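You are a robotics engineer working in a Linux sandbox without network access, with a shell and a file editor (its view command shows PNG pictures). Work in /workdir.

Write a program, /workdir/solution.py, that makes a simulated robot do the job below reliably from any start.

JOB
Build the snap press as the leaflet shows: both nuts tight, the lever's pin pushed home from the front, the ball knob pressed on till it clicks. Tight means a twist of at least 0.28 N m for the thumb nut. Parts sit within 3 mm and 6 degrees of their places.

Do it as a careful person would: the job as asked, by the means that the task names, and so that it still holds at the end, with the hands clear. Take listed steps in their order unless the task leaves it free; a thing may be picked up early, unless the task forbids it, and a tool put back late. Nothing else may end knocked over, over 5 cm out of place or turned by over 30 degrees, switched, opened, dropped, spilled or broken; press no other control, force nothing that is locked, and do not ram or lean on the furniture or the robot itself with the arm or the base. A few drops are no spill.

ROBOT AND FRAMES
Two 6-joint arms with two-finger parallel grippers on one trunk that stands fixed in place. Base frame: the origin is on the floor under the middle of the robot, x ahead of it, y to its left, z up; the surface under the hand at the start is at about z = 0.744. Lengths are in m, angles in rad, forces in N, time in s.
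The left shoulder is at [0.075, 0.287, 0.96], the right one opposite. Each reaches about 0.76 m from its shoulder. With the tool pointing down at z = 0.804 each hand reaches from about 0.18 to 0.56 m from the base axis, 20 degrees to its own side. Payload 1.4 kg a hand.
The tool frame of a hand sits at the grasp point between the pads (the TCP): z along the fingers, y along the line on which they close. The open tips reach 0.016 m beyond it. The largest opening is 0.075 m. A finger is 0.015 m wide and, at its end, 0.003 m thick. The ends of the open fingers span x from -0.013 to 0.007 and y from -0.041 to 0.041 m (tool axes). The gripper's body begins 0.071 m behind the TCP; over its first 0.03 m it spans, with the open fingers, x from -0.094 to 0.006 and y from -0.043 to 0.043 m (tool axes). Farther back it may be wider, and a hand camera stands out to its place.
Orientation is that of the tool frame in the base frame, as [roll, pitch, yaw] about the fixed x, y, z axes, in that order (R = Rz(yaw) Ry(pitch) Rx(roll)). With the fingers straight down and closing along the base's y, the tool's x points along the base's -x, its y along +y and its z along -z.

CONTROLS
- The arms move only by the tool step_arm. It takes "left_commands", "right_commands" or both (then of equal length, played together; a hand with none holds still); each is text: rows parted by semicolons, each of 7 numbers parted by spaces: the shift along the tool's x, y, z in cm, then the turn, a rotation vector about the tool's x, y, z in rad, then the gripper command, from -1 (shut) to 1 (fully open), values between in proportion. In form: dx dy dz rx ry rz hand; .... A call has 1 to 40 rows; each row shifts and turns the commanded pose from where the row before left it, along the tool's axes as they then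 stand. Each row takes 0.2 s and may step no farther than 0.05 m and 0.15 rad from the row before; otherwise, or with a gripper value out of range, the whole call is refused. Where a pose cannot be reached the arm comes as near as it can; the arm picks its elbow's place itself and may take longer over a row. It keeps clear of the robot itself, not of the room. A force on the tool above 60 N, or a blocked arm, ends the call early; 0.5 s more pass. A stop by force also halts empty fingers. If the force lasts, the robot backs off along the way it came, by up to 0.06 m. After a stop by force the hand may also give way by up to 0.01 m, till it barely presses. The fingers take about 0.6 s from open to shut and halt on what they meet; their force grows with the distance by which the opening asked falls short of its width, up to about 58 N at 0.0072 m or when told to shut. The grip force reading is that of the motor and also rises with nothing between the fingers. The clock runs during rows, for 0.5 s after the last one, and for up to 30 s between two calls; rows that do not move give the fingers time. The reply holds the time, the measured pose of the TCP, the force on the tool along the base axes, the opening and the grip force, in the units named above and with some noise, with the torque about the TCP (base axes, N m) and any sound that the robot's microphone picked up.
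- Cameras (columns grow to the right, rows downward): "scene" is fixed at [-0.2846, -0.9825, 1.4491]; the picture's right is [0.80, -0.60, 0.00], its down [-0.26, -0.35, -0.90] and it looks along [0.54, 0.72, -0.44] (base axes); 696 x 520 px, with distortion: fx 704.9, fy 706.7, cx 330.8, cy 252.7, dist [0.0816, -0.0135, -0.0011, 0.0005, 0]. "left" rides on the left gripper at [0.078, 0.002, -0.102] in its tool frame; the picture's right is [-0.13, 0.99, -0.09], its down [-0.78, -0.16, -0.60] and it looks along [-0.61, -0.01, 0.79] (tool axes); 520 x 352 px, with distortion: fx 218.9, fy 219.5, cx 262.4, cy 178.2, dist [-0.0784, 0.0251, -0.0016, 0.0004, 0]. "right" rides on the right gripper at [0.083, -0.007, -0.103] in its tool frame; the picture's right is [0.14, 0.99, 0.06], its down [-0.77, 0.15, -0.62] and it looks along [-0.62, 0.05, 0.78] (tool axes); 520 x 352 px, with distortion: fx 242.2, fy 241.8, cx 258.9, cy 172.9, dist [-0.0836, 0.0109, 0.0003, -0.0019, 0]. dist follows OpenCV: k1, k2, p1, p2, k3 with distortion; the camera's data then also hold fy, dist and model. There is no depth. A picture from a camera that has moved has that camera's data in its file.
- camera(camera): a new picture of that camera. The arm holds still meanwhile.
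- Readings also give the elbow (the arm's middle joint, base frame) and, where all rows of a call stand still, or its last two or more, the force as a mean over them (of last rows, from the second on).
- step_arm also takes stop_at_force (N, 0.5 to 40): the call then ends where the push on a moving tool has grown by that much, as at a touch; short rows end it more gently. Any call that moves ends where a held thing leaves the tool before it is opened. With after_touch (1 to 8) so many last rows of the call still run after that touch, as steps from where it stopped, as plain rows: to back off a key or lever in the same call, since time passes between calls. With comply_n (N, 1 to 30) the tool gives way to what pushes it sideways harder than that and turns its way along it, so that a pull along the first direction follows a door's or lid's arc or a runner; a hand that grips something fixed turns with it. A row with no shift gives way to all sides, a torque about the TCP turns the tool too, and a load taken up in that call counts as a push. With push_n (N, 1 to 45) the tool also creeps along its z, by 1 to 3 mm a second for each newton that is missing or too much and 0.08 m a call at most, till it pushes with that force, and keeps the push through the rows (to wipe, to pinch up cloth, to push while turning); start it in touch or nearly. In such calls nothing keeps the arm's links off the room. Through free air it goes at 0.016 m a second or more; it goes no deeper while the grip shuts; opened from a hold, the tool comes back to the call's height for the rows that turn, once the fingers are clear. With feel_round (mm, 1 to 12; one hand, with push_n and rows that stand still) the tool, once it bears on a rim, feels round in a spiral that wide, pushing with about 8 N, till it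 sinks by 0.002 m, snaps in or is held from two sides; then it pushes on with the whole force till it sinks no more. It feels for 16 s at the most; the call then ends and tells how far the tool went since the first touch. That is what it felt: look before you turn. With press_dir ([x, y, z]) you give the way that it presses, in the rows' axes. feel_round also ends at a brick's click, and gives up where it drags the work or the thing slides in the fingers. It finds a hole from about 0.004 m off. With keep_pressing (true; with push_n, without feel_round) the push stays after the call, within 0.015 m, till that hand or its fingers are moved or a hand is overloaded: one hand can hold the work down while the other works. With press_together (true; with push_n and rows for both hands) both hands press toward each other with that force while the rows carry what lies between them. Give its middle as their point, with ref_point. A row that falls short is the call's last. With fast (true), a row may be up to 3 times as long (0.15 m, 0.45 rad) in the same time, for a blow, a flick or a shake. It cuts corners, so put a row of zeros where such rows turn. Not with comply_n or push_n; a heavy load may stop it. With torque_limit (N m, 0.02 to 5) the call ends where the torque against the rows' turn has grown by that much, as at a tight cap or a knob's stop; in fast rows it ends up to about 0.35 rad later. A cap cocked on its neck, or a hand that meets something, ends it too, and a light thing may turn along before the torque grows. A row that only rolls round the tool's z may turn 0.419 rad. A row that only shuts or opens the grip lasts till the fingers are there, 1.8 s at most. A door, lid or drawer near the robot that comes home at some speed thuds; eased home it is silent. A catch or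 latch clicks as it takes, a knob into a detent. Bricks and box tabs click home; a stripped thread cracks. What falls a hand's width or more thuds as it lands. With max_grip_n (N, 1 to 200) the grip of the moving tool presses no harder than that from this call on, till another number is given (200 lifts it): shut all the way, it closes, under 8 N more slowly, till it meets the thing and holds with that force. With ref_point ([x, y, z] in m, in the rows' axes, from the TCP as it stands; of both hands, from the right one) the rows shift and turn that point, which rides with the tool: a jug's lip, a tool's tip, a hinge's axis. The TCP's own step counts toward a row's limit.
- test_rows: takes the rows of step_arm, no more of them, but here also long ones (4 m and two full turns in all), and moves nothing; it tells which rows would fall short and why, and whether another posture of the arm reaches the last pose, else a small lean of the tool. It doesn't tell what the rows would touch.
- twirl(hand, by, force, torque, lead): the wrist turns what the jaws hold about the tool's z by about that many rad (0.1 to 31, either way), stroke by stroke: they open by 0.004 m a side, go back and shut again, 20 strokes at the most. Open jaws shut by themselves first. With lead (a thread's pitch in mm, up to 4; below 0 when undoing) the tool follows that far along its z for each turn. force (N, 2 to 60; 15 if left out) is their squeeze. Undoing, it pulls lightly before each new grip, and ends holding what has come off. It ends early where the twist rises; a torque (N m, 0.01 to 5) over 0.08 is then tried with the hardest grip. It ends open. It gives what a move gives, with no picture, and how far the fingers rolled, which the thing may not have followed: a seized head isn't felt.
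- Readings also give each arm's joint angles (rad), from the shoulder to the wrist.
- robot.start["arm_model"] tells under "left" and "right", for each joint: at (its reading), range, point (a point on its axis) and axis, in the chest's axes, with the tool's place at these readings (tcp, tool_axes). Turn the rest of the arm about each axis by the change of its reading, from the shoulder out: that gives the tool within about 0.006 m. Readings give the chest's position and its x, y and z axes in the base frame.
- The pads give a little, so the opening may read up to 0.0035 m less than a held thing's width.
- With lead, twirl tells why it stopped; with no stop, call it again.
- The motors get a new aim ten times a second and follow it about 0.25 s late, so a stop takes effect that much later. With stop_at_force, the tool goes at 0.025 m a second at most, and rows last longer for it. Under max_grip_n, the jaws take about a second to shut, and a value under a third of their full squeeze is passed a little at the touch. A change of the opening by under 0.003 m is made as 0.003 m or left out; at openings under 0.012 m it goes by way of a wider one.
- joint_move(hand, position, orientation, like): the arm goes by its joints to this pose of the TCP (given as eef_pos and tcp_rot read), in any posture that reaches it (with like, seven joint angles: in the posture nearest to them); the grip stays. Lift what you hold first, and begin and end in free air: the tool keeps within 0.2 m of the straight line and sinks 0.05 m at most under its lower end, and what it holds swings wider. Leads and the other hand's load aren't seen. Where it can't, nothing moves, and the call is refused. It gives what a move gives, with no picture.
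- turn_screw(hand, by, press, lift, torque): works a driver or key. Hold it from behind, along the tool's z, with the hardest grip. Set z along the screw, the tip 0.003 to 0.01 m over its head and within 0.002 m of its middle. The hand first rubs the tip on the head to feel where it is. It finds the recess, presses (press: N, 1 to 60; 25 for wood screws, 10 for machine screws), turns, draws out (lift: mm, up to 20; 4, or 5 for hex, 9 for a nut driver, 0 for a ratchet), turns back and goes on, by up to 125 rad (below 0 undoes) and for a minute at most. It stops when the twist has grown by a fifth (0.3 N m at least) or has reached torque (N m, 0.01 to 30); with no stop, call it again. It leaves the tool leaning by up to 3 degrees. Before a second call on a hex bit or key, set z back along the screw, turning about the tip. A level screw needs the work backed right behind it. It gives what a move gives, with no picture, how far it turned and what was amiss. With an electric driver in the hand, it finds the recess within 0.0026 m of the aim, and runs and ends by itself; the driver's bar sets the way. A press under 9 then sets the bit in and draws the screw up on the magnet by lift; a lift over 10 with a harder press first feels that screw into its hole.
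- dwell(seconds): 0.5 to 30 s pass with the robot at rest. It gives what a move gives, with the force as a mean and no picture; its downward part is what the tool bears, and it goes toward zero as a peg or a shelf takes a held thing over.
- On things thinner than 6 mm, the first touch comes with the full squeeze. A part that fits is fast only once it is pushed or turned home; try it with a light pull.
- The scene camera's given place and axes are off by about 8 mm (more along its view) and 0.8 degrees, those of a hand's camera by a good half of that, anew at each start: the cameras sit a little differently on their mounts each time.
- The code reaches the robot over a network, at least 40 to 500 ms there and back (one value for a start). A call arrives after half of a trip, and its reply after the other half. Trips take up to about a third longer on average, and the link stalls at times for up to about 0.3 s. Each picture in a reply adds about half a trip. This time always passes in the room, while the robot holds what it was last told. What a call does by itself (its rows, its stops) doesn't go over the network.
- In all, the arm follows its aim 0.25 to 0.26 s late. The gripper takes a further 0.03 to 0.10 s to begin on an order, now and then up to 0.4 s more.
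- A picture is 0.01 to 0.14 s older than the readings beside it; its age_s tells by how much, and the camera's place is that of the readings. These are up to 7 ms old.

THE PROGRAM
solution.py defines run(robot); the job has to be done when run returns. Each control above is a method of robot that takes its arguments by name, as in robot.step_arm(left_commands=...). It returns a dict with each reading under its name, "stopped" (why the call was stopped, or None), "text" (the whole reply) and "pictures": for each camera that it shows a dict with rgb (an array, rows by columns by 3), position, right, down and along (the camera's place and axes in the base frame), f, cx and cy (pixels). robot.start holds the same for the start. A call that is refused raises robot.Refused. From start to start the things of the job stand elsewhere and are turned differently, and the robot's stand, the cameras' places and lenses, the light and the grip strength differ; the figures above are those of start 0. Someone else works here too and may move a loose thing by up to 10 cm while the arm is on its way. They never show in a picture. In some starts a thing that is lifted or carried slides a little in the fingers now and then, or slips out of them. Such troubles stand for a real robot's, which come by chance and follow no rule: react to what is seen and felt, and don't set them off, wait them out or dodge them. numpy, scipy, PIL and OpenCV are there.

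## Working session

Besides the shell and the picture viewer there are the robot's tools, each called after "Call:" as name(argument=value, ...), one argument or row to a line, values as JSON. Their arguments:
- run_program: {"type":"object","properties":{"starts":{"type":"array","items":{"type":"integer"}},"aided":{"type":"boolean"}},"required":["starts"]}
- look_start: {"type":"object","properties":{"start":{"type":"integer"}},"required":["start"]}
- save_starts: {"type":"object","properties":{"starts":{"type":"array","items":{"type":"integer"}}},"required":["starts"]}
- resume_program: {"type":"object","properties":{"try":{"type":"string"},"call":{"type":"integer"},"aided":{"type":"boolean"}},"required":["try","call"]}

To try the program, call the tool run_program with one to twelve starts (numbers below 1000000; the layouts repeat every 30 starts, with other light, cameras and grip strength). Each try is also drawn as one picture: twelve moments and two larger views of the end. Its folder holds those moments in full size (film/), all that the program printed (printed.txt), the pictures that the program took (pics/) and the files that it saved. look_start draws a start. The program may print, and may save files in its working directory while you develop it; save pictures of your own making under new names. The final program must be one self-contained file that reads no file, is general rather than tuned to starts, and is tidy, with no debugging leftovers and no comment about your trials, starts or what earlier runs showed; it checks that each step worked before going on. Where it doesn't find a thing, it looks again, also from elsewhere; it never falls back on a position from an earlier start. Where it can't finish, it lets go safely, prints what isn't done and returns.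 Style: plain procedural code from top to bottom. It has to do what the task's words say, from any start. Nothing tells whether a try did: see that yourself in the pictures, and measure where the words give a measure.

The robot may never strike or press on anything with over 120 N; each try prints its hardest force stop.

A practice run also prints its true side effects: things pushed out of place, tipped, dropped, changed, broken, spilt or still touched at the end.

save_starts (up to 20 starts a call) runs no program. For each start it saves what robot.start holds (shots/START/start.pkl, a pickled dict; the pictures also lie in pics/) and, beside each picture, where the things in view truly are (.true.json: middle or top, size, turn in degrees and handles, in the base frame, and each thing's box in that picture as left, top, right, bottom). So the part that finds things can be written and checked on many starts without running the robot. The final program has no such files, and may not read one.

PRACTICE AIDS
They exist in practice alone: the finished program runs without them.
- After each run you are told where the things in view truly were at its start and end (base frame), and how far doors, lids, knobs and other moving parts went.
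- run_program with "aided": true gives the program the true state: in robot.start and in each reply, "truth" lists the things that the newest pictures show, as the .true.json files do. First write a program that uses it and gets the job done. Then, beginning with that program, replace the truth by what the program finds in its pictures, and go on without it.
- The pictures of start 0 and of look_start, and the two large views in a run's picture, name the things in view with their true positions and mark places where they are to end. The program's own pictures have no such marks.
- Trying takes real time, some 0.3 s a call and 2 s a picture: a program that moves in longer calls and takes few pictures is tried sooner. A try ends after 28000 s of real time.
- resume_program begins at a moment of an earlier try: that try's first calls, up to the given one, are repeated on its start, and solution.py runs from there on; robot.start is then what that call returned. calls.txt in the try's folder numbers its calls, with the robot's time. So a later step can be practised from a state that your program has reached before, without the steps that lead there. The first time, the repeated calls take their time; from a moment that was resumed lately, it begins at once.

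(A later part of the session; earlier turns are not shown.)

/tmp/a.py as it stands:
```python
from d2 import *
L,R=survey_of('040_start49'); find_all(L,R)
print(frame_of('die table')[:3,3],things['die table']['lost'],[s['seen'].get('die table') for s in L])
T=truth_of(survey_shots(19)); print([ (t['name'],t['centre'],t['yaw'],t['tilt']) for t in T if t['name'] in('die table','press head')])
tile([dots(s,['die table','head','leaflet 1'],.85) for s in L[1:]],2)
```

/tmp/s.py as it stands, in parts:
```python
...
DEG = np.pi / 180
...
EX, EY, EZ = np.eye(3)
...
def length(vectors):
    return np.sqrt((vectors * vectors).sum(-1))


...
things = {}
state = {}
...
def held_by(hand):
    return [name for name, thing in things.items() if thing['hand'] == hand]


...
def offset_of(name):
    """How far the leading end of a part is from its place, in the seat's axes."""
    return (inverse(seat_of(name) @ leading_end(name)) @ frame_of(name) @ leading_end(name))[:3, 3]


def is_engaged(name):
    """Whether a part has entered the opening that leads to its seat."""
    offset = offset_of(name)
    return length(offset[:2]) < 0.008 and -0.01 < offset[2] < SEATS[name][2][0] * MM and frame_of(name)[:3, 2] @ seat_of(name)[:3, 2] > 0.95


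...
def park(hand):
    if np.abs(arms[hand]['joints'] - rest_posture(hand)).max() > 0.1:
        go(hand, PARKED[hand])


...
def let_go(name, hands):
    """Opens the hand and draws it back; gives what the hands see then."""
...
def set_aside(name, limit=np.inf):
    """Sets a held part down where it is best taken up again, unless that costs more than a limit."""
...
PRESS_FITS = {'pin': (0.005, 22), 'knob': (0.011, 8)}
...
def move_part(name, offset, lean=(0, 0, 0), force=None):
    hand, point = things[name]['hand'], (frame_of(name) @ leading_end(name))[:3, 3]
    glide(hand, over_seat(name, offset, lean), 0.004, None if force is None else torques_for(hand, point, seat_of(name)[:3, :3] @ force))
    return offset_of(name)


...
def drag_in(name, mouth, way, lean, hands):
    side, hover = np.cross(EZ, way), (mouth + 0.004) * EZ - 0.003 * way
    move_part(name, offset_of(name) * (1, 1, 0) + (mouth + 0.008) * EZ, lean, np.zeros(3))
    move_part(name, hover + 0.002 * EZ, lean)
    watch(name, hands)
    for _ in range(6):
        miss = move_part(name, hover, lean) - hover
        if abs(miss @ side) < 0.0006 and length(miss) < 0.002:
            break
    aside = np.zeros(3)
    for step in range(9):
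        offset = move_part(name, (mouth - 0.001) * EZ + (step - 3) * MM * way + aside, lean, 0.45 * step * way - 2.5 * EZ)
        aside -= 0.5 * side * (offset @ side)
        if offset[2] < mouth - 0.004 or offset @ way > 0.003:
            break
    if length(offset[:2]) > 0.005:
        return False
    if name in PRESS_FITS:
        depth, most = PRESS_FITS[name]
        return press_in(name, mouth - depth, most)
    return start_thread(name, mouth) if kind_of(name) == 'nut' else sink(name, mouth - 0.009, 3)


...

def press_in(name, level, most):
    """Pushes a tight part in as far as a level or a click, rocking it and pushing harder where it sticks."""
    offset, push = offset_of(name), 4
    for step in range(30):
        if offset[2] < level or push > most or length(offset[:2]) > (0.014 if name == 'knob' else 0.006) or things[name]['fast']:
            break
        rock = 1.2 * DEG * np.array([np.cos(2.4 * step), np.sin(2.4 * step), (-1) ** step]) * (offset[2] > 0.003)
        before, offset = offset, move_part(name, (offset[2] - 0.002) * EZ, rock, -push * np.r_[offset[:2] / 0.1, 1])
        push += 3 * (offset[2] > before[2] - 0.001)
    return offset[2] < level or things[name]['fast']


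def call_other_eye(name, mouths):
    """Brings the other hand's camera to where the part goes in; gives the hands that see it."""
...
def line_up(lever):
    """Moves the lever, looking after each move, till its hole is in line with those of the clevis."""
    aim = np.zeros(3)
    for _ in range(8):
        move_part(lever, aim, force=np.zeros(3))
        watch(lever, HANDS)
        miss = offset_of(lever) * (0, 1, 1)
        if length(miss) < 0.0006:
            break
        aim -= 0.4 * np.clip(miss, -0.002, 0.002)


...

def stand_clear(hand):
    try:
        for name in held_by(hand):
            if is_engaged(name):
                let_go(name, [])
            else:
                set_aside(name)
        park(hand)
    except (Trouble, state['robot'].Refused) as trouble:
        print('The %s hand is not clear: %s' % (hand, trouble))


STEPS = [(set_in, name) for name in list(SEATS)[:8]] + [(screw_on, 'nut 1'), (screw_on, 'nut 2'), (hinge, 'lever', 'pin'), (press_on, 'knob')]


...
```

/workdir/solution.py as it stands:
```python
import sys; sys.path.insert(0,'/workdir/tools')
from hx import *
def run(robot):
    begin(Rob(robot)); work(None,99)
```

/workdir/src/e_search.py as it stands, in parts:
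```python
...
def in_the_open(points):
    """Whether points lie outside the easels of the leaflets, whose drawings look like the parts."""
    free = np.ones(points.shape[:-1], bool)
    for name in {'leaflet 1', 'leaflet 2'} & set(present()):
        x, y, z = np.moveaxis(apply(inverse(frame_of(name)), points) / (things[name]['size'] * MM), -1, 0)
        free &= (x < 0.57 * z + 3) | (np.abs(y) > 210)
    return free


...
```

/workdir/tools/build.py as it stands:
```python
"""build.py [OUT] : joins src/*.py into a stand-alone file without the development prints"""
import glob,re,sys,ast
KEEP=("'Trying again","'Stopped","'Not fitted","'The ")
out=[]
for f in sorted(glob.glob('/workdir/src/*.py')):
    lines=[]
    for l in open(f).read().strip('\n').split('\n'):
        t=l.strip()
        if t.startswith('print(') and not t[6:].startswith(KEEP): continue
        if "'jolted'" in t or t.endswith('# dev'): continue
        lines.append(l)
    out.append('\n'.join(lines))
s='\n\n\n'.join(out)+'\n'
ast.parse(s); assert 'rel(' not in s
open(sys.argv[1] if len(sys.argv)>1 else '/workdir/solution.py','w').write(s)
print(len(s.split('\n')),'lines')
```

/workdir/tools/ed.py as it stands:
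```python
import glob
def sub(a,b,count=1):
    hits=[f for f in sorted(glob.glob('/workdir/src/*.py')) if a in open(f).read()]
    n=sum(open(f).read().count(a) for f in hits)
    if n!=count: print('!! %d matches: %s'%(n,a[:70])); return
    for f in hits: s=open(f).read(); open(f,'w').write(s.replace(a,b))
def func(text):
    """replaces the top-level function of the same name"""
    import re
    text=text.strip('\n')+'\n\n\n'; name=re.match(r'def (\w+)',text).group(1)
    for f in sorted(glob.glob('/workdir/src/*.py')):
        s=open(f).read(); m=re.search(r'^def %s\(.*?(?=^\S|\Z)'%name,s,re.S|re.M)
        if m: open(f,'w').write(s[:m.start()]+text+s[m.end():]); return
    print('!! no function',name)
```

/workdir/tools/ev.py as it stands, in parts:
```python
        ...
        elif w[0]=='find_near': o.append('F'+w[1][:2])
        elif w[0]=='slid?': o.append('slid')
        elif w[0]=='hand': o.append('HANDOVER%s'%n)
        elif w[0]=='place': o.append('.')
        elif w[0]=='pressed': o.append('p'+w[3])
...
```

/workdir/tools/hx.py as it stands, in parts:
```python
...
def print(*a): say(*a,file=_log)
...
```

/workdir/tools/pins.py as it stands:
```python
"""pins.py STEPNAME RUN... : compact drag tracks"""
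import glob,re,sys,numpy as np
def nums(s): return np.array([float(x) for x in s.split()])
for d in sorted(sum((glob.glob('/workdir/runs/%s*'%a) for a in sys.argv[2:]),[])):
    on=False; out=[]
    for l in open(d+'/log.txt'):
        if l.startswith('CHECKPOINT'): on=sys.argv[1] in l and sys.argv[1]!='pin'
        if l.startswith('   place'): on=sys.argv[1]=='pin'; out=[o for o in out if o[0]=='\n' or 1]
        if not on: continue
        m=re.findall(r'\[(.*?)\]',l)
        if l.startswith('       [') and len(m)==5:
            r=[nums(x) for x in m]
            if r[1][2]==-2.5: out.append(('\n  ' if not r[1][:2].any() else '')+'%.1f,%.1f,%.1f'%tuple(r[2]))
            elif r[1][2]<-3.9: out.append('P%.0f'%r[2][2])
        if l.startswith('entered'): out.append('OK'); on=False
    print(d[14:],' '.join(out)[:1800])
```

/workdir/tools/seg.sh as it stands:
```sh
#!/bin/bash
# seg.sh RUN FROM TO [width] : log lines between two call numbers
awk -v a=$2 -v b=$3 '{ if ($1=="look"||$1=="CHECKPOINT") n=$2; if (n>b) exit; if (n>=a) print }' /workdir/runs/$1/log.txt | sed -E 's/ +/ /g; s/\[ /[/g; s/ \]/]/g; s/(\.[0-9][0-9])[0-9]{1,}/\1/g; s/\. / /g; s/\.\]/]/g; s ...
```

```bash
cd /workdir/tools; python - <<'E'
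from ed import *
sub('''    if length(offset[:2]) > 0.005:
        return False
    if name in PRESS_FITS:
''','''    if length(offset[:2]) > (0.008 if name == 'pin' else 0.005):
        return False
    if name == 'pin':
        move_part(name, offset - 0.002 * EZ, lean, 0.2 * step * way - 7 * EZ)
    if name in PRESS_FITS:
''')
func('''
def press_in(name, level, most):
    """Pushes a tight part in as far as a level or a click, rocking it and pushing harder where it sticks."""
    offset = offset_of(name)
    push, centre, astray = (7, offset[:2] / 2, 0.009) if name == 'pin' else (4, np.zeros(2), 0.014)
    for step in range(30):
        if offset[2] < level or push > most or length(offset[:2]) > astray or things[name]['fast']:
            break
        rock = 1.2 * DEG * np.array([np.cos(2.4 * step), np.sin(2.4 * step), (-1) ** step]) * (offset[2] > 0.003)
        before, offset = offset, move_part(name, (*centre, offset[2] - 0.002), rock, -push * np.r_[(offset[:2] - centre) / 0.1, 1])
        push += most if state['readings']['stopped'] else 3 * (offset[2] > before[2] - 0.001)
    return offset[2] < level or things[name]['fast']
''')
sub('''    for _ in range(8):
        move_part(lever, aim''','''    for tolerance in np.linspace(0.0006, 0.0013, 8):
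        move_part(lever, aim''')
sub("if length(miss) < 0.0006:\n            break\n        aim -=","if length(miss) < tolerance:\n            break\n        aim -=")
func('''
def stand_clear(hand):
    for _ in range(3):
        try:
            for name in held_by(hand):
                if is_engaged(name):
                    let_go(name, [])
                else:
                    set_aside(name)
            park(hand)
            return
        except (Trouble, state['robot'].Refused) as trouble:
            print('The %s hand is not clear yet: %s' % (hand, trouble))
''')
s=open('ev.py').read()
s=s.replace("elif w[0]=='slid?': o.append('slid')","""elif w[0]=='slid?':
            v=[float(x) for x in re.findall(r'\\[(.*?)\\]',l)[-1].split()]
            if v[-1]>v[0]: o.append('slid%s'%n)""").replace("elif w[0]=='hand': o.append('HANDOVER%s'%n)","elif w[0]=='meeting': o.append('HO%s'%n)")
open('ev.py','w').write(s)
E
cd ..; python tools/build.py /tmp/s.py && python -m pyflakes /tmp/s.py 2>&1 | head; cp tools/driver.py solution.py; cd tools; python - < /tmp/a.py
```

```text
2135 lines
python3.13: No module named pyflakes
[0.548 0.376 0.726] True [None, np.float32(0.6839072), None, None, np.float32(0.530404)]
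[('die table', [0.548, 0.378, 0.744], 134.0, 0), ('press head', [0.491, 0.426, 0.775], -77.0, 7)]
```

```bash
cd /workdir/tools; python - <<'E'
from ed import *
sub("free &= (x < 0.57 * z + 3) | (np.abs(y) > 210)","free &= (z > -3) & ((x < 0.57 * z + 3) | (np.abs(y) > 210))")
sub("Whether points lie outside the easels of the leaflets, whose drawings look like the parts.","Whether points lie above the table and outside the easels of the leaflets, whose drawings look like the parts.")
E
python - < /tmp/a.py
cat > names.py <<'E'
"""names.py FILE : undefined and unused top-level names"""
import ast,sys,builtins,symtable
s=open(sys.argv[1]).read(); top=symtable.symtable(s,'s','exec'); defined={x.get_name() for x in top.get_symbols() if x.is_assigned() or x.is_imported() or x.is_namespace()}
used=set()
def walk(t):
    for x in t.get_symbols():
        if x.is_referenced() and (x.is_global() or t is top): used.add(x.get_name())
    for c in t.get_children(): walk(c)
walk(top); print('undefined',sorted(used-defined-set(dir(builtins))),'unused',sorted(defined-used))
E
python build.py /tmp/s.py; python names.py /tmp/s.py
```

```text
[0.54  0.374 0.732] False [np.float32(0.62015265), np.float32(0.6034418), None, np.float32(0.60062903), np.float32(0.6229543)]
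[('die table', [0.548, 0.378, 0.744], 134.0, 0), ('press head', [0.491, 0.426, 0.775], -77.0, 7)]
2135 lines
undefined [] unused ['run', 'set_in']
```

Call:
run_program(
  starts=[30,37,40,49,48,52,54,56,57,58,64,66],
)

```text
start 30: the program ran to its end; ended at 1898 s after 1173 calls; force stops 0; side effects: none; picture: runs/041_start30/film.png
truly, at the start (base frame, m): die table middle [0.597, 0.305, 0.751], turned -5.0 degrees; edge fence middle [0.438, -0.405, 0.757], turned 146.0 degrees; lower die middle [0.462, -0.139, 0.778], turned -177.0 degrees; return spring middle [0.35, -0.187, 0.791], turned -85.0 degrees; return spring middle [0.359, -0.294, 0.791], turned -85.0 degrees; guide bar middle [0.271, 0.33, 0.768], turned 93.0 degrees; ram middle [0.437, -0.247, 0.796], turned -131.0 degrees; press head middle [0.543, 0.369, 0.758], turned 91.0 degrees; press lever middle [0.356, 0.339, 0.771], turned 48.0 degrees; pivot pin middle [0.45, -0.193, 0.772], turned -35.0 degrees; thumb nut middle [0.355, -0.24, 0.773], turned -68.0 degrees; thumb nut middle [0.364, -0.347, 0.773], turned -134.0 degrees; ball knob middle [0.293, -0.218, 0.759], turned -75.0 degrees; peg board middle [0.357, -0.267, 0.758], turned -85.0 degrees; pin rack middle [0.45, -0.193, 0.761], turned -103.0 degrees; leaflet middle [0.605, 0.029, 0.871], turned -89.0 degrees
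truly, at the end (base frame, m): die table middle [0.386, 0.014, 0.768], turned -89.0 degrees; edge fence middle [0.423, 0.016, 0.774], turned -88.0 degrees; lower die middle [0.385, 0.015, 0.774], turned -176.0 degrees; return spring middle [0.383, 0.082, 0.785], turned -58.0 degrees; return spring middle [0.387, -0.052, 0.785], turned -114.0 degrees; guide bar middle [0.385, 0.015, 0.815], turned -88.0 degrees; ram middle [0.385, 0.015, 0.838], turned -96.0 degrees; press head middle [0.385, 0.015, 0.871], turned -88.0 degrees; press lever middle [0.384, 0.063, 0.886], turned 87.0 degrees; pivot pin middle [0.38, -0.008, 0.889], turned -88.0 degrees; thumb nut middle [0.383, 0.081, 0.863], turned -124.0 degrees; thumb nut middle [0.387, -0.052, 0.863], turned -105.0 degrees; ball knob middle [0.381, 0.138, 0.883], turned -3.0 degrees; peg board middle [0.357, -0.267, 0.758], turned -85.0 degrees; parts board middle [0.366, 0.322, 0.753], turned -85.0 degrees; tension disc middle [0.336, -0.486, 0.77], turned -73.0 degrees
BUILT
2048

start 37: the program ran to its end; ended at 1719 s after 1023 calls; force stops 0; side effects: none; picture: runs/041_start37/film.png
truly, at the start (base frame, m): die table middle [0.662, 0.275, 0.753], turned 56.0 degrees; edge fence middle [0.654, -0.359, 0.759], turned 123.0 degrees; lower die middle [0.462, -0.236, 0.78], turned -166.0 degrees; return spring middle [0.369, -0.174, 0.793], turned -82.0 degrees; return spring middle [0.384, -0.281, 0.793], turned -82.0 degrees; guide bar middle [0.353, 0.273, 0.77], turned 84.0 degrees; ram middle [0.47, -0.347, 0.798], turned 118.0 degrees; press head middle [0.36, 0.069, 0.785], turned 43.0 degrees; press lever middle [0.45, 0.298, 0.773], turned 154.0 degrees; pivot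 pin middle [0.466, -0.292, 0.775], turned -85.0 degrees; thumb nut middle [0.377, -0.228, 0.775], turned 47.0 degrees; thumb nut middle [0.391, -0.335, 0.775], turned -118.0 degrees; ball knob middle [0.325, -0.29, 0.761], turned -89.0 degrees; peg board middle [0.38, -0.255, 0.76], turned -82.0 degrees; pin rack middle [0.466, -0.292, 0.763], turned -86.0 degrees; tension disc middle [0.377, -0.454, 0.774], turned -119.0 degrees
truly, at the end (base frame, m): die table middle [0.448, 0.004, 0.77], turned 86.0 degrees; edge fence middle [0.486, 0.002, 0.776], turned -94.0 degrees; lower die middle [0.448, 0.004, 0.776], turned -177.0 degrees; return spring middle [0.453, 0.071, 0.788], turned -67.0 degrees; return spring middle [0.445, -0.063, 0.788], turned 128.0 degrees; guide bar middle [0.448, 0.004, 0.817], turned -94.0 degrees; ram middle [0.448, 0.004, 0.84], turned 164.0 degrees; press head middle [0.449, 0.004, 0.874], turned -94.0 degrees; press lever middle [0.451, 0.052, 0.89], turned 88.0 degrees; pivot pin middle [0.441, -0.019, 0.892], turned -92.0 degrees; thumb nut middle [0.453, 0.071, 0.866], turned 137.0 degrees; thumb nut middle [0.444, -0.064, 0.866], turned 4.0 degrees; ball knob middle [0.455, 0.128, 0.887], turned -7.0 degrees; tension disc middle [0.377, -0.454, 0.774], turned -119.0 degrees; peg board middle [0.38, -0.254, 0.76], turned -82.0 degrees; cone spring middle [0.348, -0.507, 0.781], turned -119.0 degrees
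BUILT
1898

start 40: the program ran to its end; ended at 2527 s after 1553 calls; force stops 0; side effects: none; picture: runs/041_start40/film.png
truly, at the start (base frame, m): die table middle [0.712, 0.332, 0.746], turned 93.0 degrees; edge fence middle [0.365, -0.336, 0.752], turned 91.0 degrees; lower die middle [0.565, -0.145, 0.773], turned 119.0 degrees; return spring middle [0.469, -0.201, 0.786], turned -92.0 degrees; return spring middle [0.465, -0.306, 0.786], turned -92.0 degrees; guide bar middle [0.413, 0.243, 0.763], turned 75.0 degrees; ram middle [0.571, -0.253, 0.79], turned -134.0 degrees; press head middle [0.568, 0.198, 0.785], turned 80.0 degrees; press lever middle [0.512, 0.271, 0.766], turned -98.0 degrees; pivot pin middle [0.568, -0.199, 0.767], turned 107.0 degrees; thumb nut middle [0.467, -0.254, 0.768], turned 153.0 degrees; thumb nut middle [0.463, -0.358, 0.768], turned 17.0 degrees; ball knob middle [0.385, -0.23, 0.754], turned -131.0 degrees; cone spring middle [0.444, -0.535, 0.771], turned -98.0 degrees; tension disc middle [0.451, -0.481, 0.765], turned -98.0 degrees; peg board middle [0.476, -0.512, 0.754], turned -98.0 degrees
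truly, at the end (base frame, m): die table middle [0.523, 0.004, 0.763], turned 87.0 degrees; edge fence middle [0.56, 0.002, 0.769], turned -93.0 degrees; lower die middle [0.524, 0.004, 0.769], turned 129.0 degrees; return spring middle [0.527, 0.07, 0.78], turned -68.0 degrees; return spring middle [0.52, -0.061, 0.78], turned -117.0 degrees; guide bar middle [0.524, 0.005, 0.809], turned -93.0 degrees; ram middle [0.524, 0.004, 0.831], turned -120.0 degrees; press head middle [0.524, 0.003, 0.864], turned -93.0 degrees; press lever middle [0.527, 0.051, 0.879], turned 87.0 degrees; pivot pin middle [0.518, -0.018, 0.881], turned -93.0 degrees; thumb nut middle [0.527, 0.069, 0.856], turned -148.0 degrees; thumb nut middle [0.52, -0.061, 0.856], turned -80.0 degrees; ball knob middle [0.532, 0.124, 0.876], turned -4.0 degrees; peg board middle [0.466, -0.281, 0.753], turned -92.0 degrees; parts board middle [0.508, 0.253, 0.749], turned -98.0 degrees; cone spring middle [0.444, -0.535, 0.771], turned -98.0 degrees
BUILT
2705

start 49: the program ran to its end; ended at 3452 s after 1921 calls; force stops 0; side effects: none; picture: runs/041_start49/film.png
truly, at the start (base frame, m): die table middle [0.548, 0.378, 0.744], turned 134.0 degrees; edge fence middle [0.571, -0.246, 0.751], turned 23.0 degrees; lower die middle [0.444, -0.184, 0.771], turned -29.0 degrees; return spring middle [0.369, -0.136, 0.784], turned -92.0 degrees; return spring middle [0.365, -0.243, 0.784], turned -92.0 degrees; guide bar middle [0.27, 0.263, 0.762], turned 80.0 degrees; ram middle [0.464, -0.292, 0.789], turned 166.0 degrees; press head middle [0.513, 0.403, 0.779], turned -72.0 degrees; press lever middle [0.34, 0.3, 0.765], turned -92.0 degrees; pivot pin middle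 [0.454, -0.238, 0.766], turned 40.0 degrees; thumb nut middle [0.367, -0.189, 0.767], turned -147.0 degrees; thumb nut middle [0.363, -0.296, 0.767], turned 72.0 degrees; ball knob middle [0.286, -0.218, 0.752], turned -109.0 degrees; peg board middle [0.366, -0.216, 0.751], turned -92.0 degrees; pin rack middle [0.454, -0.238, 0.755], turned -79.0 degrees; parts board middle [0.339, 0.267, 0.747], turned -92.0 degrees
truly, at the end (base frame, m): die table middle [0.384, 0.044, 0.761], turned 92.0 degrees; edge fence middle [0.422, 0.046, 0.768], turned 91.0 degrees; lower die middle [0.385, 0.044, 0.767], turned -34.0 degrees; return spring middle [0.387, -0.023, 0.779], turned -138.0 degrees; return spring middle [0.384, 0.111, 0.779], turned -32.0 degrees; guide bar middle [0.385, 0.044, 0.808], turned 91.0 degrees; ram middle [0.385, 0.044, 0.831], turned -153.0 degrees; press head middle [0.384, 0.045, 0.864], turned -88.0 degrees; press lever middle [0.273, 0.113, 0.744], turned 153.0 degrees; pivot pin middle [0.38, 0.022, 0.881], turned 88.0 degrees; thumb nut middle [0.383, 0.111, 0.856], turned -144.0 degrees; thumb nut middle [0.386, -0.022, 0.856], turned 76.0 degrees; ball knob middle [0.321, 0.024, 0.753], turned 58.0 degrees; parts board middle [0.339, 0.268, 0.747], turned -92.0 degrees; tension disc middle [0.355, -0.46, 0.764], turned -106.0 degrees; peg board middle [0.366, -0.216, 0.751], turned -92.0 degrees
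the knob cannot be fitted
3745

start 48: the program ran to its end; ended at 2041 s after 990 calls; force stops 0; side effects: none; picture: runs/041_start48/film.png
truly, at the start (base frame, m): die table middle [0.723, 0.219, 0.737], turned -164.0 degrees; edge fence middle [0.581, -0.517, 0.744], turned -26.0 degrees; lower die middle [0.457, -0.281, 0.765], turned 63.0 degrees; return spring middle [0.382, -0.245, 0.778], turned -98.0 degrees; return spring middle [0.367, -0.354, 0.778], turned -98.0 degrees; guide bar middle [0.365, 0.259, 0.755], turned 85.0 degrees; ram middle [0.505, -0.384, 0.783], turned -143.0 degrees; press head middle [0.56, 0.281, 0.769], turned -159.0 degrees; press lever middle [0.444, 0.229, 0.758], turned 81.0 degrees; pivot pin middle [0.481, -0.333, 0.759], turned 75.0 degrees; thumb nut middle [0.375, -0.299, 0.76], turned 166.0 degrees; thumb nut middle [0.359, -0.408, 0.76], turned 53.0 degrees; ball knob middle [0.313, -0.264, 0.745], turned 172.0 degrees; peg board middle [0.371, -0.326, 0.745], turned -98.0 degrees; pin rack middle [0.481, -0.333, 0.748], turned -65.0 degrees; felt washer middle [0.379, -0.537, 0.755], turned -41.0 degrees
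truly, at the end (base frame, m): die table middle [0.447, -0.063, 0.755], turned 85.0 degrees; edge fence middle [0.485, -0.067, 0.761], turned 85.0 degrees; lower die middle [0.447, -0.063, 0.761], turned 60.0 degrees; return spring middle [0.454, 0.005, 0.772], turned 34.0 degrees; return spring middle [0.441, -0.131, 0.772], turned 177.0 degrees; guide bar middle [0.447, -0.063, 0.803], turned -95.0 degrees; ram middle [0.447, -0.063, 0.826], turned -103.0 degrees; press head middle [0.448, -0.062, 0.86], turned -95.0 degrees; press lever middle [0.452, -0.013, 0.876], turned 76.0 degrees; pivot pin middle [0.44, -0.085, 0.879], turned 84.0 degrees; thumb nut middle [0.453, 0.005, 0.852], turned 122.0 degrees; thumb nut middle [0.441, -0.131, 0.852], turned -113.0 degrees; ball knob middle [0.46, 0.063, 0.873], turned -3.0 degrees; peg board middle [0.371, -0.327, 0.745], turned -98.0 degrees; parts board middle [0.438, 0.216, 0.74], turned -110.0 degrees; pin rack middle [0.481, -0.333, 0.748], turned -65.0 degrees
BUILT
2124

start 52: the program ran to its end; ended at 1762 s after 923 calls; force stops 0; side effects: none; picture: runs/041_start52/film.png
truly, at the start (base frame, m): die table middle [0.621, 0.354, 0.744], turned 4.0 degrees; edge fence middle [0.588, -0.363, 0.75], turned -89.0 degrees; lower die middle [0.505, -0.295, 0.77], turned -111.0 degrees; return spring middle [0.398, -0.252, 0.783], turned -110.0 degrees; return spring middle [0.362, -0.35, 0.783], turned -110.0 degrees; guide bar middle [0.337, 0.283, 0.762], turned -95.0 degrees; ram middle [0.479, -0.398, 0.787], turned 62.0 degrees; press head middle [0.422, 0.054, 0.781], turned -51.0 degrees; press lever middle [0.405, 0.3, 0.764], turned -82.0 degrees; pivot pin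 middle [0.492, -0.347, 0.765], turned 58.0 degrees; thumb nut middle [0.38, -0.301, 0.766], turned 173.0 degrees; thumb nut middle [0.345, -0.398, 0.766], turned 21.0 degrees; ball knob middle [0.258, -0.304, 0.752], turned -67.0 degrees; peg board middle [0.371, -0.325, 0.751], turned -110.0 degrees; pin rack middle [0.492, -0.347, 0.754], turned -104.0 degrees; felt washer middle [0.406, -0.481, 0.763], turned -51.0 degrees
truly, at the end (base frame, m): die table middle [0.413, -0.033, 0.761], turned -90.0 degrees; edge fence middle [0.448, -0.033, 0.767], turned -90.0 degrees; lower die middle [0.413, -0.033, 0.766], turned -64.0 degrees; return spring middle [0.413, 0.031, 0.777], turned -3.0 degrees; return spring middle [0.413, -0.098, 0.777], turned 176.0 degrees; guide bar middle [0.413, -0.033, 0.806], turned 90.0 degrees; ram middle [0.412, -0.033, 0.828], turned 147.0 degrees; press head middle [0.413, -0.033, 0.86], turned -90.0 degrees; press lever middle [0.412, 0.013, 0.875], turned 91.0 degrees; pivot pin middle [0.407, -0.056, 0.878], turned 90.0 degrees; thumb nut middle [0.413, 0.032, 0.852], turned 80.0 degrees; thumb nut middle [0.412, -0.098, 0.852], turned -34.0 degrees; ball knob middle [0.413, 0.086, 0.872], turned -19.0 degrees; peg board middle [0.372, -0.325, 0.751], turned -110.0 degrees; parts board middle [0.413, 0.28, 0.747], turned -82.0 degrees; felt washer middle [0.406, -0.481, 0.763], turned -51.0 degrees
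BUILT
1891

start 54: the program ran to its end; ended at 1951 s after 1037 calls; force stops 0; side effects: none; picture: runs/041_start54/film.png
truly, at the start (base frame, m): die table middle [0.678, 0.345, 0.749], turned 178.0 degrees; edge fence middle [0.662, -0.305, 0.755], turned -30.0 degrees; lower die middle [0.528, -0.189, 0.776], turned -139.0 degrees; return spring middle [0.442, -0.124, 0.79], turned -87.0 degrees; return spring middle [0.447, -0.234, 0.79], turned -87.0 degrees; guide bar middle [0.372, 0.262, 0.767], turned -52.0 degrees; ram middle [0.559, -0.299, 0.795], turned 99.0 degrees; press head middle [0.548, 0.389, 0.781], turned 177.0 degrees; press lever middle [0.438, 0.333, 0.769], turned -51.0 degrees; pivot pin middle [0.543, -0.244, 0.771], turned 58.0 degrees; thumb nut middle [0.445, -0.179, 0.772], turned -35.0 degrees; thumb nut middle [0.45, -0.289, 0.772], turned -164.0 degrees; ball knob middle [0.372, -0.1, 0.757], turned 17.0 degrees; cone spring middle [0.433, -0.469, 0.775], turned -100.0 degrees; tension disc middle [0.443, -0.412, 0.769], turned -100.0 degrees; tension nut middle [0.494, -0.48, 0.773], turned -100.0 degrees
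truly, at the end (base frame, m): die table middle [0.484, 0.063, 0.766], turned 91.0 degrees; lower die middle [0.484, 0.063, 0.772], turned -166.0 degrees; return spring middle [0.486, -0.006, 0.784], turned 104.0 degrees; return spring middle [0.483, 0.132, 0.784], turned -46.0 degrees; guide bar middle [0.484, 0.063, 0.814], turned -89.0 degrees; ram middle [0.484, 0.063, 0.838], turned 147.0 degrees; press head middle [0.484, 0.064, 0.872], turned -89.0 degrees; press lever middle [0.483, 0.113, 0.888], turned 98.0 degrees; pivot pin middle [0.479, 0.04, 0.891], turned -89.0 degrees; thumb nut middle [0.483, 0.132, 0.864], turned 107.0 degrees; thumb nut middle [0.486, -0.006, 0.864], turned 4.0 degrees; ball knob middle [0.482, 0.191, 0.885], turned -177.0 degrees; tension disc middle [0.443, -0.412, 0.769], turned -100.0 degrees; cone spring middle [0.433, -0.469, 0.775], turned -100.0 degrees; parts board middle [0.446, 0.325, 0.751], turned -51.0 degrees; felt washer middle [0.504, -0.423, 0.769], turned -100.0 degrees
BUILT
2012

start 56: the program ran to its end; ended at 1908 s after 957 calls; force stops 0; side effects: none; picture: runs/041_start56/film.png
truly, at the start (base frame, m): die table middle [0.613, 0.577, 0.754], turned -44.0 degrees; edge fence middle [0.676, -0.167, 0.76], turned 6.0 degrees; lower die middle [0.511, -0.029, 0.78], turned -156.0 degrees; return spring middle [0.425, -0.033, 0.793], turned -79.0 degrees; return spring middle [0.445, -0.136, 0.793], turned -79.0 degrees; guide bar middle [0.313, 0.458, 0.771], turned 71.0 degrees; ram middle [0.525, -0.137, 0.798], turned 148.0 degrees; press head middle [0.353, 0.29, 0.775], turned -178.0 degrees; press lever middle [0.433, 0.457, 0.774], turned 98.0 degrees; pivot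 pin middle [0.518, -0.083, 0.775], turned -31.0 degrees; thumb nut middle [0.435, -0.084, 0.776], turned -85.0 degrees; thumb nut middle [0.455, -0.188, 0.776], turned 155.0 degrees; ball knob middle [0.354, -0.091, 0.762], turned -107.0 degrees; cone spring middle [0.467, -0.382, 0.781], turned -65.0 degrees; tension disc middle [0.442, -0.328, 0.775], turned -65.0 degrees; peg board middle [0.483, -0.342, 0.763], turned -65.0 degrees
truly, at the end (base frame, m): die table middle [0.458, 0.157, 0.771], turned 93.0 degrees; edge fence middle [0.495, 0.159, 0.777], turned 93.0 degrees; lower die middle [0.458, 0.157, 0.776], turned 0.0 degrees; return spring middle [0.463, 0.09, 0.788], turned -53.0 degrees; return spring middle [0.455, 0.222, 0.788], turned -23.0 degrees; guide bar middle [0.458, 0.156, 0.817], turned -87.0 degrees; ram middle [0.458, 0.157, 0.84], turned 178.0 degrees; press head middle [0.458, 0.157, 0.873], turned -87.0 degrees; press lever middle [0.455, 0.205, 0.888], turned 106.0 degrees; pivot pin middle [0.454, 0.134, 0.89], turned 94.0 degrees; thumb nut middle [0.454, 0.222, 0.864], turned -128.0 degrees; thumb nut middle [0.462, 0.091, 0.864], turned -155.0 degrees; ball knob middle [0.451, 0.279, 0.885], turned 2.0 degrees; tension disc middle [0.442, -0.328, 0.775], turned -65.0 degrees; cone spring middle [0.467, -0.382, 0.781], turned -65.0 degrees; peg board middle [0.483, -0.342, 0.763], turned -65.0 degrees
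BUILT
1948

start 57: the program ran to its end; ended at 1504 s after 832 calls; force stops 0; side effects: none; picture: runs/041_start57/film.png
truly, at the start (base frame, m): die table middle [0.327, 0.272, 0.739], turned -6.0 degrees; edge fence middle [0.584, -0.18, 0.745], turned -16.0 degrees; lower die middle [0.48, -0.164, 0.766], turned 11.0 degrees; return spring middle [0.364, -0.032, 0.78], turned -94.0 degrees; return spring middle [0.357, -0.141, 0.78], turned -94.0 degrees; guide bar middle [0.339, 0.453, 0.755], turned 92.0 degrees; ram middle [0.428, -0.265, 0.785], turned -158.0 degrees; press head middle [0.402, 0.063, 0.778], turned -30.0 degrees; press lever middle [0.418, 0.419, 0.756], turned 69.0 degrees; pivot pin middle [0.454, -0.215, 0.761], turned -136.0 degrees; thumb nut middle [0.361, -0.087, 0.762], turned -88.0 degrees; thumb nut middle [0.354, -0.196, 0.762], turned -96.0 degrees; ball knob middle [0.26, -0.164, 0.747], turned -10.0 degrees; pin rack middle [0.454, -0.215, 0.75], turned -117.0 degrees; tension disc middle [0.323, -0.392, 0.757], turned -129.0 degrees; peg board middle [0.359, -0.114, 0.746], turned -94.0 degrees
truly, at the end (base frame, m): die table middle [0.403, 0.101, 0.757], turned -90.0 degrees; edge fence middle [0.442, 0.101, 0.763], turned 90.0 degrees; lower die middle [0.404, 0.102, 0.762], turned -10.0 degrees; return spring middle [0.404, 0.034, 0.774], turned -101.0 degrees; return spring middle [0.405, 0.17, 0.774], turned -99.0 degrees; guide bar middle [0.403, 0.101, 0.804], turned -90.0 degrees; ram middle [0.404, 0.101, 0.828], turned -126.0 degrees; press head middle [0.404, 0.101, 0.862], turned -90.0 degrees; press lever middle [0.405, 0.151, 0.878], turned 87.0 degrees; pivot pin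 middle [0.398, 0.078, 0.88], turned -90.0 degrees; thumb nut middle [0.404, 0.17, 0.854], turned 120.0 degrees; thumb nut middle [0.404, 0.033, 0.854], turned 136.0 degrees; ball knob middle [0.406, 0.228, 0.874], turned -178.0 degrees; tension disc middle [0.323, -0.392, 0.757], turned -129.0 degrees; cone spring middle [0.29, -0.434, 0.763], turned -129.0 degrees; felt washer middle [0.368, -0.428, 0.757], turned -129.0 degrees
BUILT
1541

start 58: the program ran to its end; ended at 1831 s after 943 calls; force stops 0; side effects: none; picture: runs/041_start58/film.png
truly, at the start (base frame, m): die table middle [0.642, 0.254, 0.743], turned 0.0 degrees; edge fence middle [0.616, -0.46, 0.749], turned -12.0 degrees; lower die middle [0.47, -0.229, 0.77], turned 3.0 degrees; return spring middle [0.394, -0.249, 0.784], turned -99.0 degrees; return spring middle [0.376, -0.358, 0.784], turned -99.0 degrees; guide bar middle [0.305, 0.223, 0.759], turned 84.0 degrees; ram middle [0.507, -0.336, 0.789], turned -34.0 degrees; press head middle [0.632, 0.304, 0.775], turned 85.0 degrees; press lever middle [0.394, 0.233, 0.762], turned -96.0 degrees; pivot pin middle [0.488, -0.282, 0.765], turned 4.0 degrees; thumb nut middle [0.385, -0.304, 0.766], turned -156.0 degrees; thumb nut middle [0.367, -0.412, 0.766], turned 42.0 degrees; ball knob middle [0.311, -0.282, 0.751], turned -7.0 degrees; peg board middle [0.381, -0.331, 0.75], turned -99.0 degrees; pin rack middle [0.488, -0.282, 0.753], turned -71.0 degrees; parts board middle [0.391, 0.214, 0.745], turned -96.0 degrees
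truly, at the end (base frame, m): die table middle [0.425, -0.045, 0.76], turned -90.0 degrees; edge fence middle [0.464, -0.047, 0.767], turned 90.0 degrees; lower die middle [0.426, -0.045, 0.766], turned -9.0 degrees; return spring middle [0.427, 0.023, 0.778], turned -63.0 degrees; return spring middle [0.425, -0.114, 0.778], turned -116.0 degrees; guide bar middle [0.426, -0.046, 0.808], turned 89.0 degrees; ram middle [0.426, -0.046, 0.832], turned -7.0 degrees; press head middle [0.426, -0.045, 0.866], turned -91.0 degrees; press lever middle [0.428, 0.004, 0.882], turned 92.0 degrees; pivot pin middle [0.418, -0.069, 0.885], turned -92.0 degrees; thumb nut middle [0.427, 0.023, 0.858], turned 19.0 degrees; thumb nut middle [0.424, -0.114, 0.858], turned 104.0 degrees; ball knob middle [0.43, 0.082, 0.879], turned 178.0 degrees; peg board middle [0.381, -0.331, 0.75], turned -99.0 degrees; parts board middle [0.391, 0.214, 0.745], turned -96.0 degrees; pin rack middle [0.488, -0.283, 0.753], turned -71.0 degrees
BUILT
1986

start 64: the program ran to its end; ended at 2353 s after 1488 calls; force stops 0; side effects: none; picture: runs/041_start64/film.png
truly, at the start (base frame, m): die table middle [0.772, 0.32, 0.738], turned 53.0 degrees; edge fence middle [0.624, -0.344, 0.744], turned 57.0 degrees; lower die middle [0.554, -0.257, 0.765], turned -144.0 degrees; return spring middle [0.45, -0.207, 0.778], turned -99.0 degrees; return spring middle [0.432, -0.314, 0.778], turned -99.0 degrees; guide bar middle [0.429, 0.3, 0.755], turned -91.0 degrees; ram middle [0.545, -0.369, 0.783], turned 31.0 degrees; press head middle [0.466, 0.158, 0.77], turned 82.0 degrees; press lever middle [0.517, 0.281, 0.758], turned 140.0 degrees; pivot pin middle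 [0.55, -0.313, 0.759], turned -89.0 degrees; thumb nut middle [0.441, -0.261, 0.76], turned 59.0 degrees; thumb nut middle [0.424, -0.367, 0.76], turned 101.0 degrees; ball knob middle [0.371, -0.185, 0.746], turned -110.0 degrees; peg board middle [0.437, -0.287, 0.745], turned -99.0 degrees; pin rack middle [0.55, -0.313, 0.748], turned -94.0 degrees; tension disc middle [0.43, -0.508, 0.758], turned -119.0 degrees
truly, at the end (base frame, m): die table middle [0.518, -0.038, 0.755], turned 86.0 degrees; edge fence middle [0.556, -0.041, 0.761], turned 85.0 degrees; lower die middle [0.518, -0.038, 0.761], turned -159.0 degrees; return spring middle [0.513, -0.105, 0.772], turned -136.0 degrees; return spring middle [0.524, 0.029, 0.772], turned -94.0 degrees; guide bar middle [0.518, -0.038, 0.802], turned 85.0 degrees; ram middle [0.519, -0.039, 0.825], turned 76.0 degrees; press head middle [0.519, -0.039, 0.859], turned -95.0 degrees; press lever middle [0.523, 0.01, 0.874], turned 82.0 degrees; pivot pin middle [0.512, -0.061, 0.877], turned 85.0 degrees; thumb nut middle [0.524, 0.029, 0.851], turned -168.0 degrees; thumb nut middle [0.513, -0.105, 0.851], turned -72.0 degrees; ball knob middle [0.529, 0.085, 0.871], turned -6.0 degrees; peg board middle [0.437, -0.287, 0.745], turned -99.0 degrees; tension disc middle [0.43, -0.508, 0.758], turned -119.0 degrees; cone spring middle [0.401, -0.56, 0.765], turned -119.0 degrees
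BUILT
2464

start 66: the program ran to its end; ended at 1851 s after 1139 calls; force stops 0; side effects: none; picture: runs/041_start66/film.png
truly, at the start (base frame, m): die table middle [0.628, 0.377, 0.741], turned -50.0 degrees; edge fence middle [0.319, -0.406, 0.747], turned -144.0 degrees; lower die middle [0.464, -0.142, 0.769], turned 92.0 degrees; return spring middle [0.382, -0.143, 0.783], turned -91.0 degrees; return spring middle [0.38, -0.254, 0.783], turned -91.0 degrees; guide bar middle [0.377, 0.321, 0.757], turned 102.0 degrees; ram middle [0.458, -0.257, 0.788], turned 65.0 degrees; press head middle [0.334, 0.115, 0.773], turned -56.0 degrees; press lever middle [0.443, 0.374, 0.76], turned -82.0 degrees; pivot pin middle [0.461, -0.199, 0.763], turned -118.0 degrees; thumb nut middle [0.381, -0.199, 0.764], turned -54.0 degrees; thumb nut middle [0.379, -0.31, 0.764], turned 119.0 degrees; ball knob middle [0.306, -0.145, 0.749], turned 178.0 degrees; peg board middle [0.381, -0.226, 0.748], turned -91.0 degrees; pin rack middle [0.461, -0.199, 0.752], turned -93.0 degrees; tension disc middle [0.352, -0.478, 0.762], turned -97.0 degrees
truly, at the end (base frame, m): die table middle [0.428, 0.043, 0.759], turned -93.0 degrees; edge fence middle [0.467, 0.04, 0.765], turned -92.0 degrees; lower die middle [0.429, 0.043, 0.765], turned 88.0 degrees; return spring middle [0.427, -0.027, 0.777], turned 52.0 degrees; return spring middle [0.432, 0.111, 0.777], turned -56.0 degrees; guide bar middle [0.429, 0.042, 0.807], turned 88.0 degrees; ram middle [0.429, 0.042, 0.831], turned 101.0 degrees; press head middle [0.428, 0.042, 0.866], turned -92.0 degrees; press lever middle [0.43, 0.093, 0.882], turned 88.0 degrees; pivot pin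 middle [0.421, 0.019, 0.884], turned 88.0 degrees; thumb nut middle [0.432, 0.112, 0.857], turned -138.0 degrees; thumb nut middle [0.426, -0.027, 0.857], turned 97.0 degrees; ball knob middle [0.434, 0.171, 0.879], turned 0.0 degrees; tension disc middle [0.352, -0.478, 0.762], turned -97.0 degrees; peg board middle [0.381, -0.227, 0.748], turned -91.0 degrees; felt washer middle [0.415, -0.486, 0.762], turned -97.0 degrees
BUILT
1960
```

```bash
cd /workdir; cp -r src /tmp/src_041; python tools/ev.py 041 1100
```

```text
041_start30 ?gu20 |dita@20 Fgu Fgu ?gu27 Fgu ?gu29 Fgu diL7s10 > |sp2@214 slid253 ?sp258 |he@335 heL6 !340(head is not where it was) Fhe heL6 > heL3 > heL0 !448(head does not go in) ehe4 |nu1@528 !625(nut 1 does not go in) slid635 !635(nut 1 has turned in the fingers) slid666 !666(nut 1 has turned in the fingers) |pi@1010 ..epi2 p-1.1 |kn@1121 BUILT |end@1173
041_start37 |dita@20 diL6 > heL3 > |fe@142 feR3s14 !147(fence is not where it was) Ffe Ffe DRAW160 Ffe feR5s33 |sp2@266 slid306 !306(spring 2 has turned in the fingers) !320(spring 2 does not go home) |he@433 heL1 |nu2@597 enu2 |pi@795 [810] the left forearm leant on something, up to 8 [812] the left forearm leant on something, up to 8 .....p0.9 p1.|kn@926 ekn2 BUILT |end@1023
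041_start40 |dita@20 diL7 > diR6 > |fe@146 feR5 > feR5 |sp1@208 ?sp261 |sp2@266 ?sp308 |guba@308 !349(guide bar does not go home) !395(guide bar is not where it was) |he@443 heL3 > heL1 ~ !474(head slipped out) Fhe heL1 ehe2 |nu1@546 ~ ~ ~ ~ ~ ~ ~ ?nu816 ~ ~ ?nu865 |nu2@865 slid884 !930(nut 2 does not go in) slid975 slid983 [989]uld meet the other arm slid991 [992]uld meet the other arm [993]uld meet the other arm [994]uld meet the other arm [995]uld meet the other arm [996]uld meet the other arm [997]uld meet the other arm [998]uld meet the other arm !991(nut 2 does not go in) > ?nu1364 |pi@1364 [1365]joint 4 at its end  !1364(right arm was stopped) [1389]joint 4 at its end  !1388(right arm was stopped) .....p0.2 |kn@1487 !1490(knob is not where it was) Fkn BUILT |end@1553
041_start48 ?le20 |dita@20 Fle diL6 > |fe@130 feR4s26 |sp1@175 slid214 |he@348 heL3 > HO363 > HO380 ehe2 |nu1@454 enu2 ~ ~ ~ |pi@810 [826] the left forearm leant on something, up to 4 [828] the left forearm leant on something, up to 4 ......p0.7 p0.1 |kn@942 BUILT |end@990
041_start49 ?le20 |dita@20 Fle heL3 > diL6 > |fe@149 > |he@382 heL0 |pi@739 Fle ?le758 Fle ........p0.8 p0.2 p0.6 [920] the arm was blocked; the commanded pose is n p0.9 ?le927 [956] the arm was blocked (hand on something outsi p0.4 [988] the arm was blocked (hand on something outsi slid991 p-0.2 [1018] the arm was blocked; the commanded pose is n p0.7 [1030] the arm was blocked; the commanded pose is n p-0.?le1037 |kn@1037 !1117(knob does not go in) ekn6 [1201] heard: thud !1195(knob does not click) !1257(knob does not go in) !1327(knob does not go in) ekn3 !1372(knob does not click) ekn5 !1441(knob does not click) !1518(knob does not go in) [1606]joint 4 at its end  !1598(knob does not go in) !1631(knob does not click) > [1691]joint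 6 at its end  [1702]joint 6 at its end  !1690(knob does not click) !1718(knob does not click) [1812]joint 6 at its end  !1804(knob does not go in) > !1884(knob does not go in) > ?kn1906 Fkn Fkn knLinf !1920(rasp reaches the knob) STOPPED |end@1921
041_start52 ?le20 |dita@20 Fle heL3 > diL8 > |fe@154 feR4s10 |he@374 heR0 ehe3 |nu1@447 ~ |pi@776 ....p-0.9 |kn@879 BUILT |end@923
041_start54 |dita@20 Fdi heL3 > DRAW48 ~ !48(left arm was stopped) Fdi DRAW56 Fdi diL5 > |fe@177 feR4 > |he@412 heL1 !415(head is not where it was) Fhe ?he422 Fhe ?he424 Fhe heL2 |nu1@484 enu4 |nu2@643 enu2 |pi@845 ......slid945 p1.3 p0.5 |kn@970 BUILT |end@1037
041_start56 |dita@20 diL6 > diL5 > |fe@136 feR4 !141(fence is not where it was) Ffe feR7s20 > > |he@397 heL0 |nu1@446 !449(nut 1 is not where it was) Fnu ~ |nu2@575 slid610 !610(nut 2 has turned in the fingers) |pi@786 Fpi ~ !801(pin slipped out) Fpi ..p0.3 |kn@908 BUILT |end@957
041_start57 |dita@20 heL3 > diL4 > |lodi@98 elo2 |he@364 heL0 |pi@690 .p-0.|kn@777 BUILT |end@832
041_start58 ?le20 |dita@20 Fle heL3 > diL4 > |he@362 heL1 |pi@672 Fpi leL4 > ~ !704(lever slipped out) Fle leL4 ....p1.7 [794] the arm was blocked (hand on something outsi p2.5 |kn@805 !808(knob is not where it was) Fkn > HO830 ekn2 BUILT |end@943
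041_start64 |dita@20 Fdi DRAW27 Fdi DRAW52 Fdi diL11s55 !81(fingers missed the die table) Fdi Fdi DRAW97 Fdi diLinf !118(rasp reaches the die table) Fdi Fdi diL14s55 !137(fingers missed the die table) Fdi Fdi diL18s55 !162(fingers missed the die table) Fdi Fdi diL11s55 !189(fingers missed the die table) Fdi diL5 > |sp1@340 !379(spring 1 does not go home) slid413 |he@583 heL3 > heR1 |nu1@653 !656(nut 1 is not where it was) Fnu enu2 |nu2@900 enu2 |pi@1150 [1166] the left forearm leant on something, up to 6 !1247(lever does not go in) !1324(lever does not go in) > ........p0.9 p0.|kn@1430 !1433(knob is not where it was) Fkn BUILT |end@1488
041_start66 |dita@20 diL5 !25(die table is not where it was) Fdi diL7 > !53(left arm finds no free way) > |lodi@106 heL3 > |fe@164 > ~ !177(fence slipped out) Ffe feR4 > |he@449 heL0 ehe3 |nu1@527 ~ |nu2@626 enu2 |pi@840 ~ !866(pin slipped out) Fpi ?pi875 Fpi > ?pi899 Fpi ?pi905 Fpi ~ !921(pin slipped out) Fpi piR4 > > ........p0.1 |kn@1077 BUILT |end@1139
```

```bash
cd /workdir; grep -H 'leant\|hand on something' runs/0[34]*/log.txt | cut -c6-260 | head -14; tools/seg.sh 041_start37 805 815 100; tools/seg.sh 041_start48 820 830 100; tools/seg.sh 041_start49 748 775 110 | grep -v '^ \['
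```

```text
034_start18/log.txt:   [671]  the left forearm leant on something, up to 6 N
041_start37/log.txt:   [810]  the left forearm leant on something, up to 8 N
041_start37/log.txt:   [812]  the left forearm leant on something, up to 8 N
041_start40/log.txt:   [989]  right hand out of reach, approached as far as the arm can: row 1 (row 1: the arm would meet the other arm; short by 0.005 m and 0.017 rad) | the right forearm leant on something, up to 4 N
041_start48/log.txt:   [826]  the left forearm leant on something, up to 4 N
041_start48/log.txt:   [828]  the left forearm leant on something, up to 4 N
041_start49/log.txt:   [956] stopped in row 3 (right hand): the arm was blocked (hand on something outside); the commanded pose is now the measured one stopped in row 3 (right hand): the arm was blocked (hand on something outside); the commanded pose is n
041_start49/log.txt:   [988] stopped in row 2 (right hand): the arm was blocked (hand on something outside); the commanded pose is now the measured one stopped in row 2 (right hand): the arm was blocked (hand on something outside); the commanded pose is n
041_start58/log.txt:   [794] stopped in row 2 (right hand): the arm was blocked (hand on something outside); the commanded pose is now the measured one stopped in row 2 (right hand): the arm was blocked (hand on something outside); the commanded pose is n
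041_start64/log.txt:   [1166]  the left forearm leant on something, up to 6 N
 look 808 r 
carry pin 0.6
pick lever left 0.6 skew 0
 [810] the left forearm leant on something, up to 8 N
 look 811 l le66
 [812] the left forearm leant on something, up to 8 N
 look 813 l le57
 look 824 r 
carry pin 0.5
pick lever left 1.2 skew 0
 [826] the left forearm leant on something, up to 4 N
 look 827 l le69
 [828] the left forearm leant on something, up to 4 N
 look 829 l le69
 look 748 r pe53 ra73 pi81
grip pin right w 16.5 15.5 s 0.94 [-0.4 0.1 -0.6]
 look 753 r 
carry pin 0.5
 look 756 l ba67
 look 758 l fe77
find_near lever [0.15 0.17 0.16 0.18 0.14] [0.24 0.28 0.79] [0.72 -0.29 0.62]
confirm lever [0.28] [-118.8 265.6 -85.6 63.1 -36.6 148.9]
 look 760 l 
find_near lever [0.11 0.21 0.17 0.1 0.18] [0.33 0.37 0.76] [0.02 0.02 1]
confirm lever [0.63 0.68 0.63] [-30.2 348.8 -116.5 0.9 0.7 173.6]
 look 762 l 
confirm lever [0.64] [-30 348.8 -116.2 0.4 0.8 173.6]
pick lever left 0.2 skew 0
 look 764 l le65
 look 766 l le62
 look 773 l le56
grip lever left w 9.4 9.0 s 0.94 [3.4 -0.3 -2.9]
```

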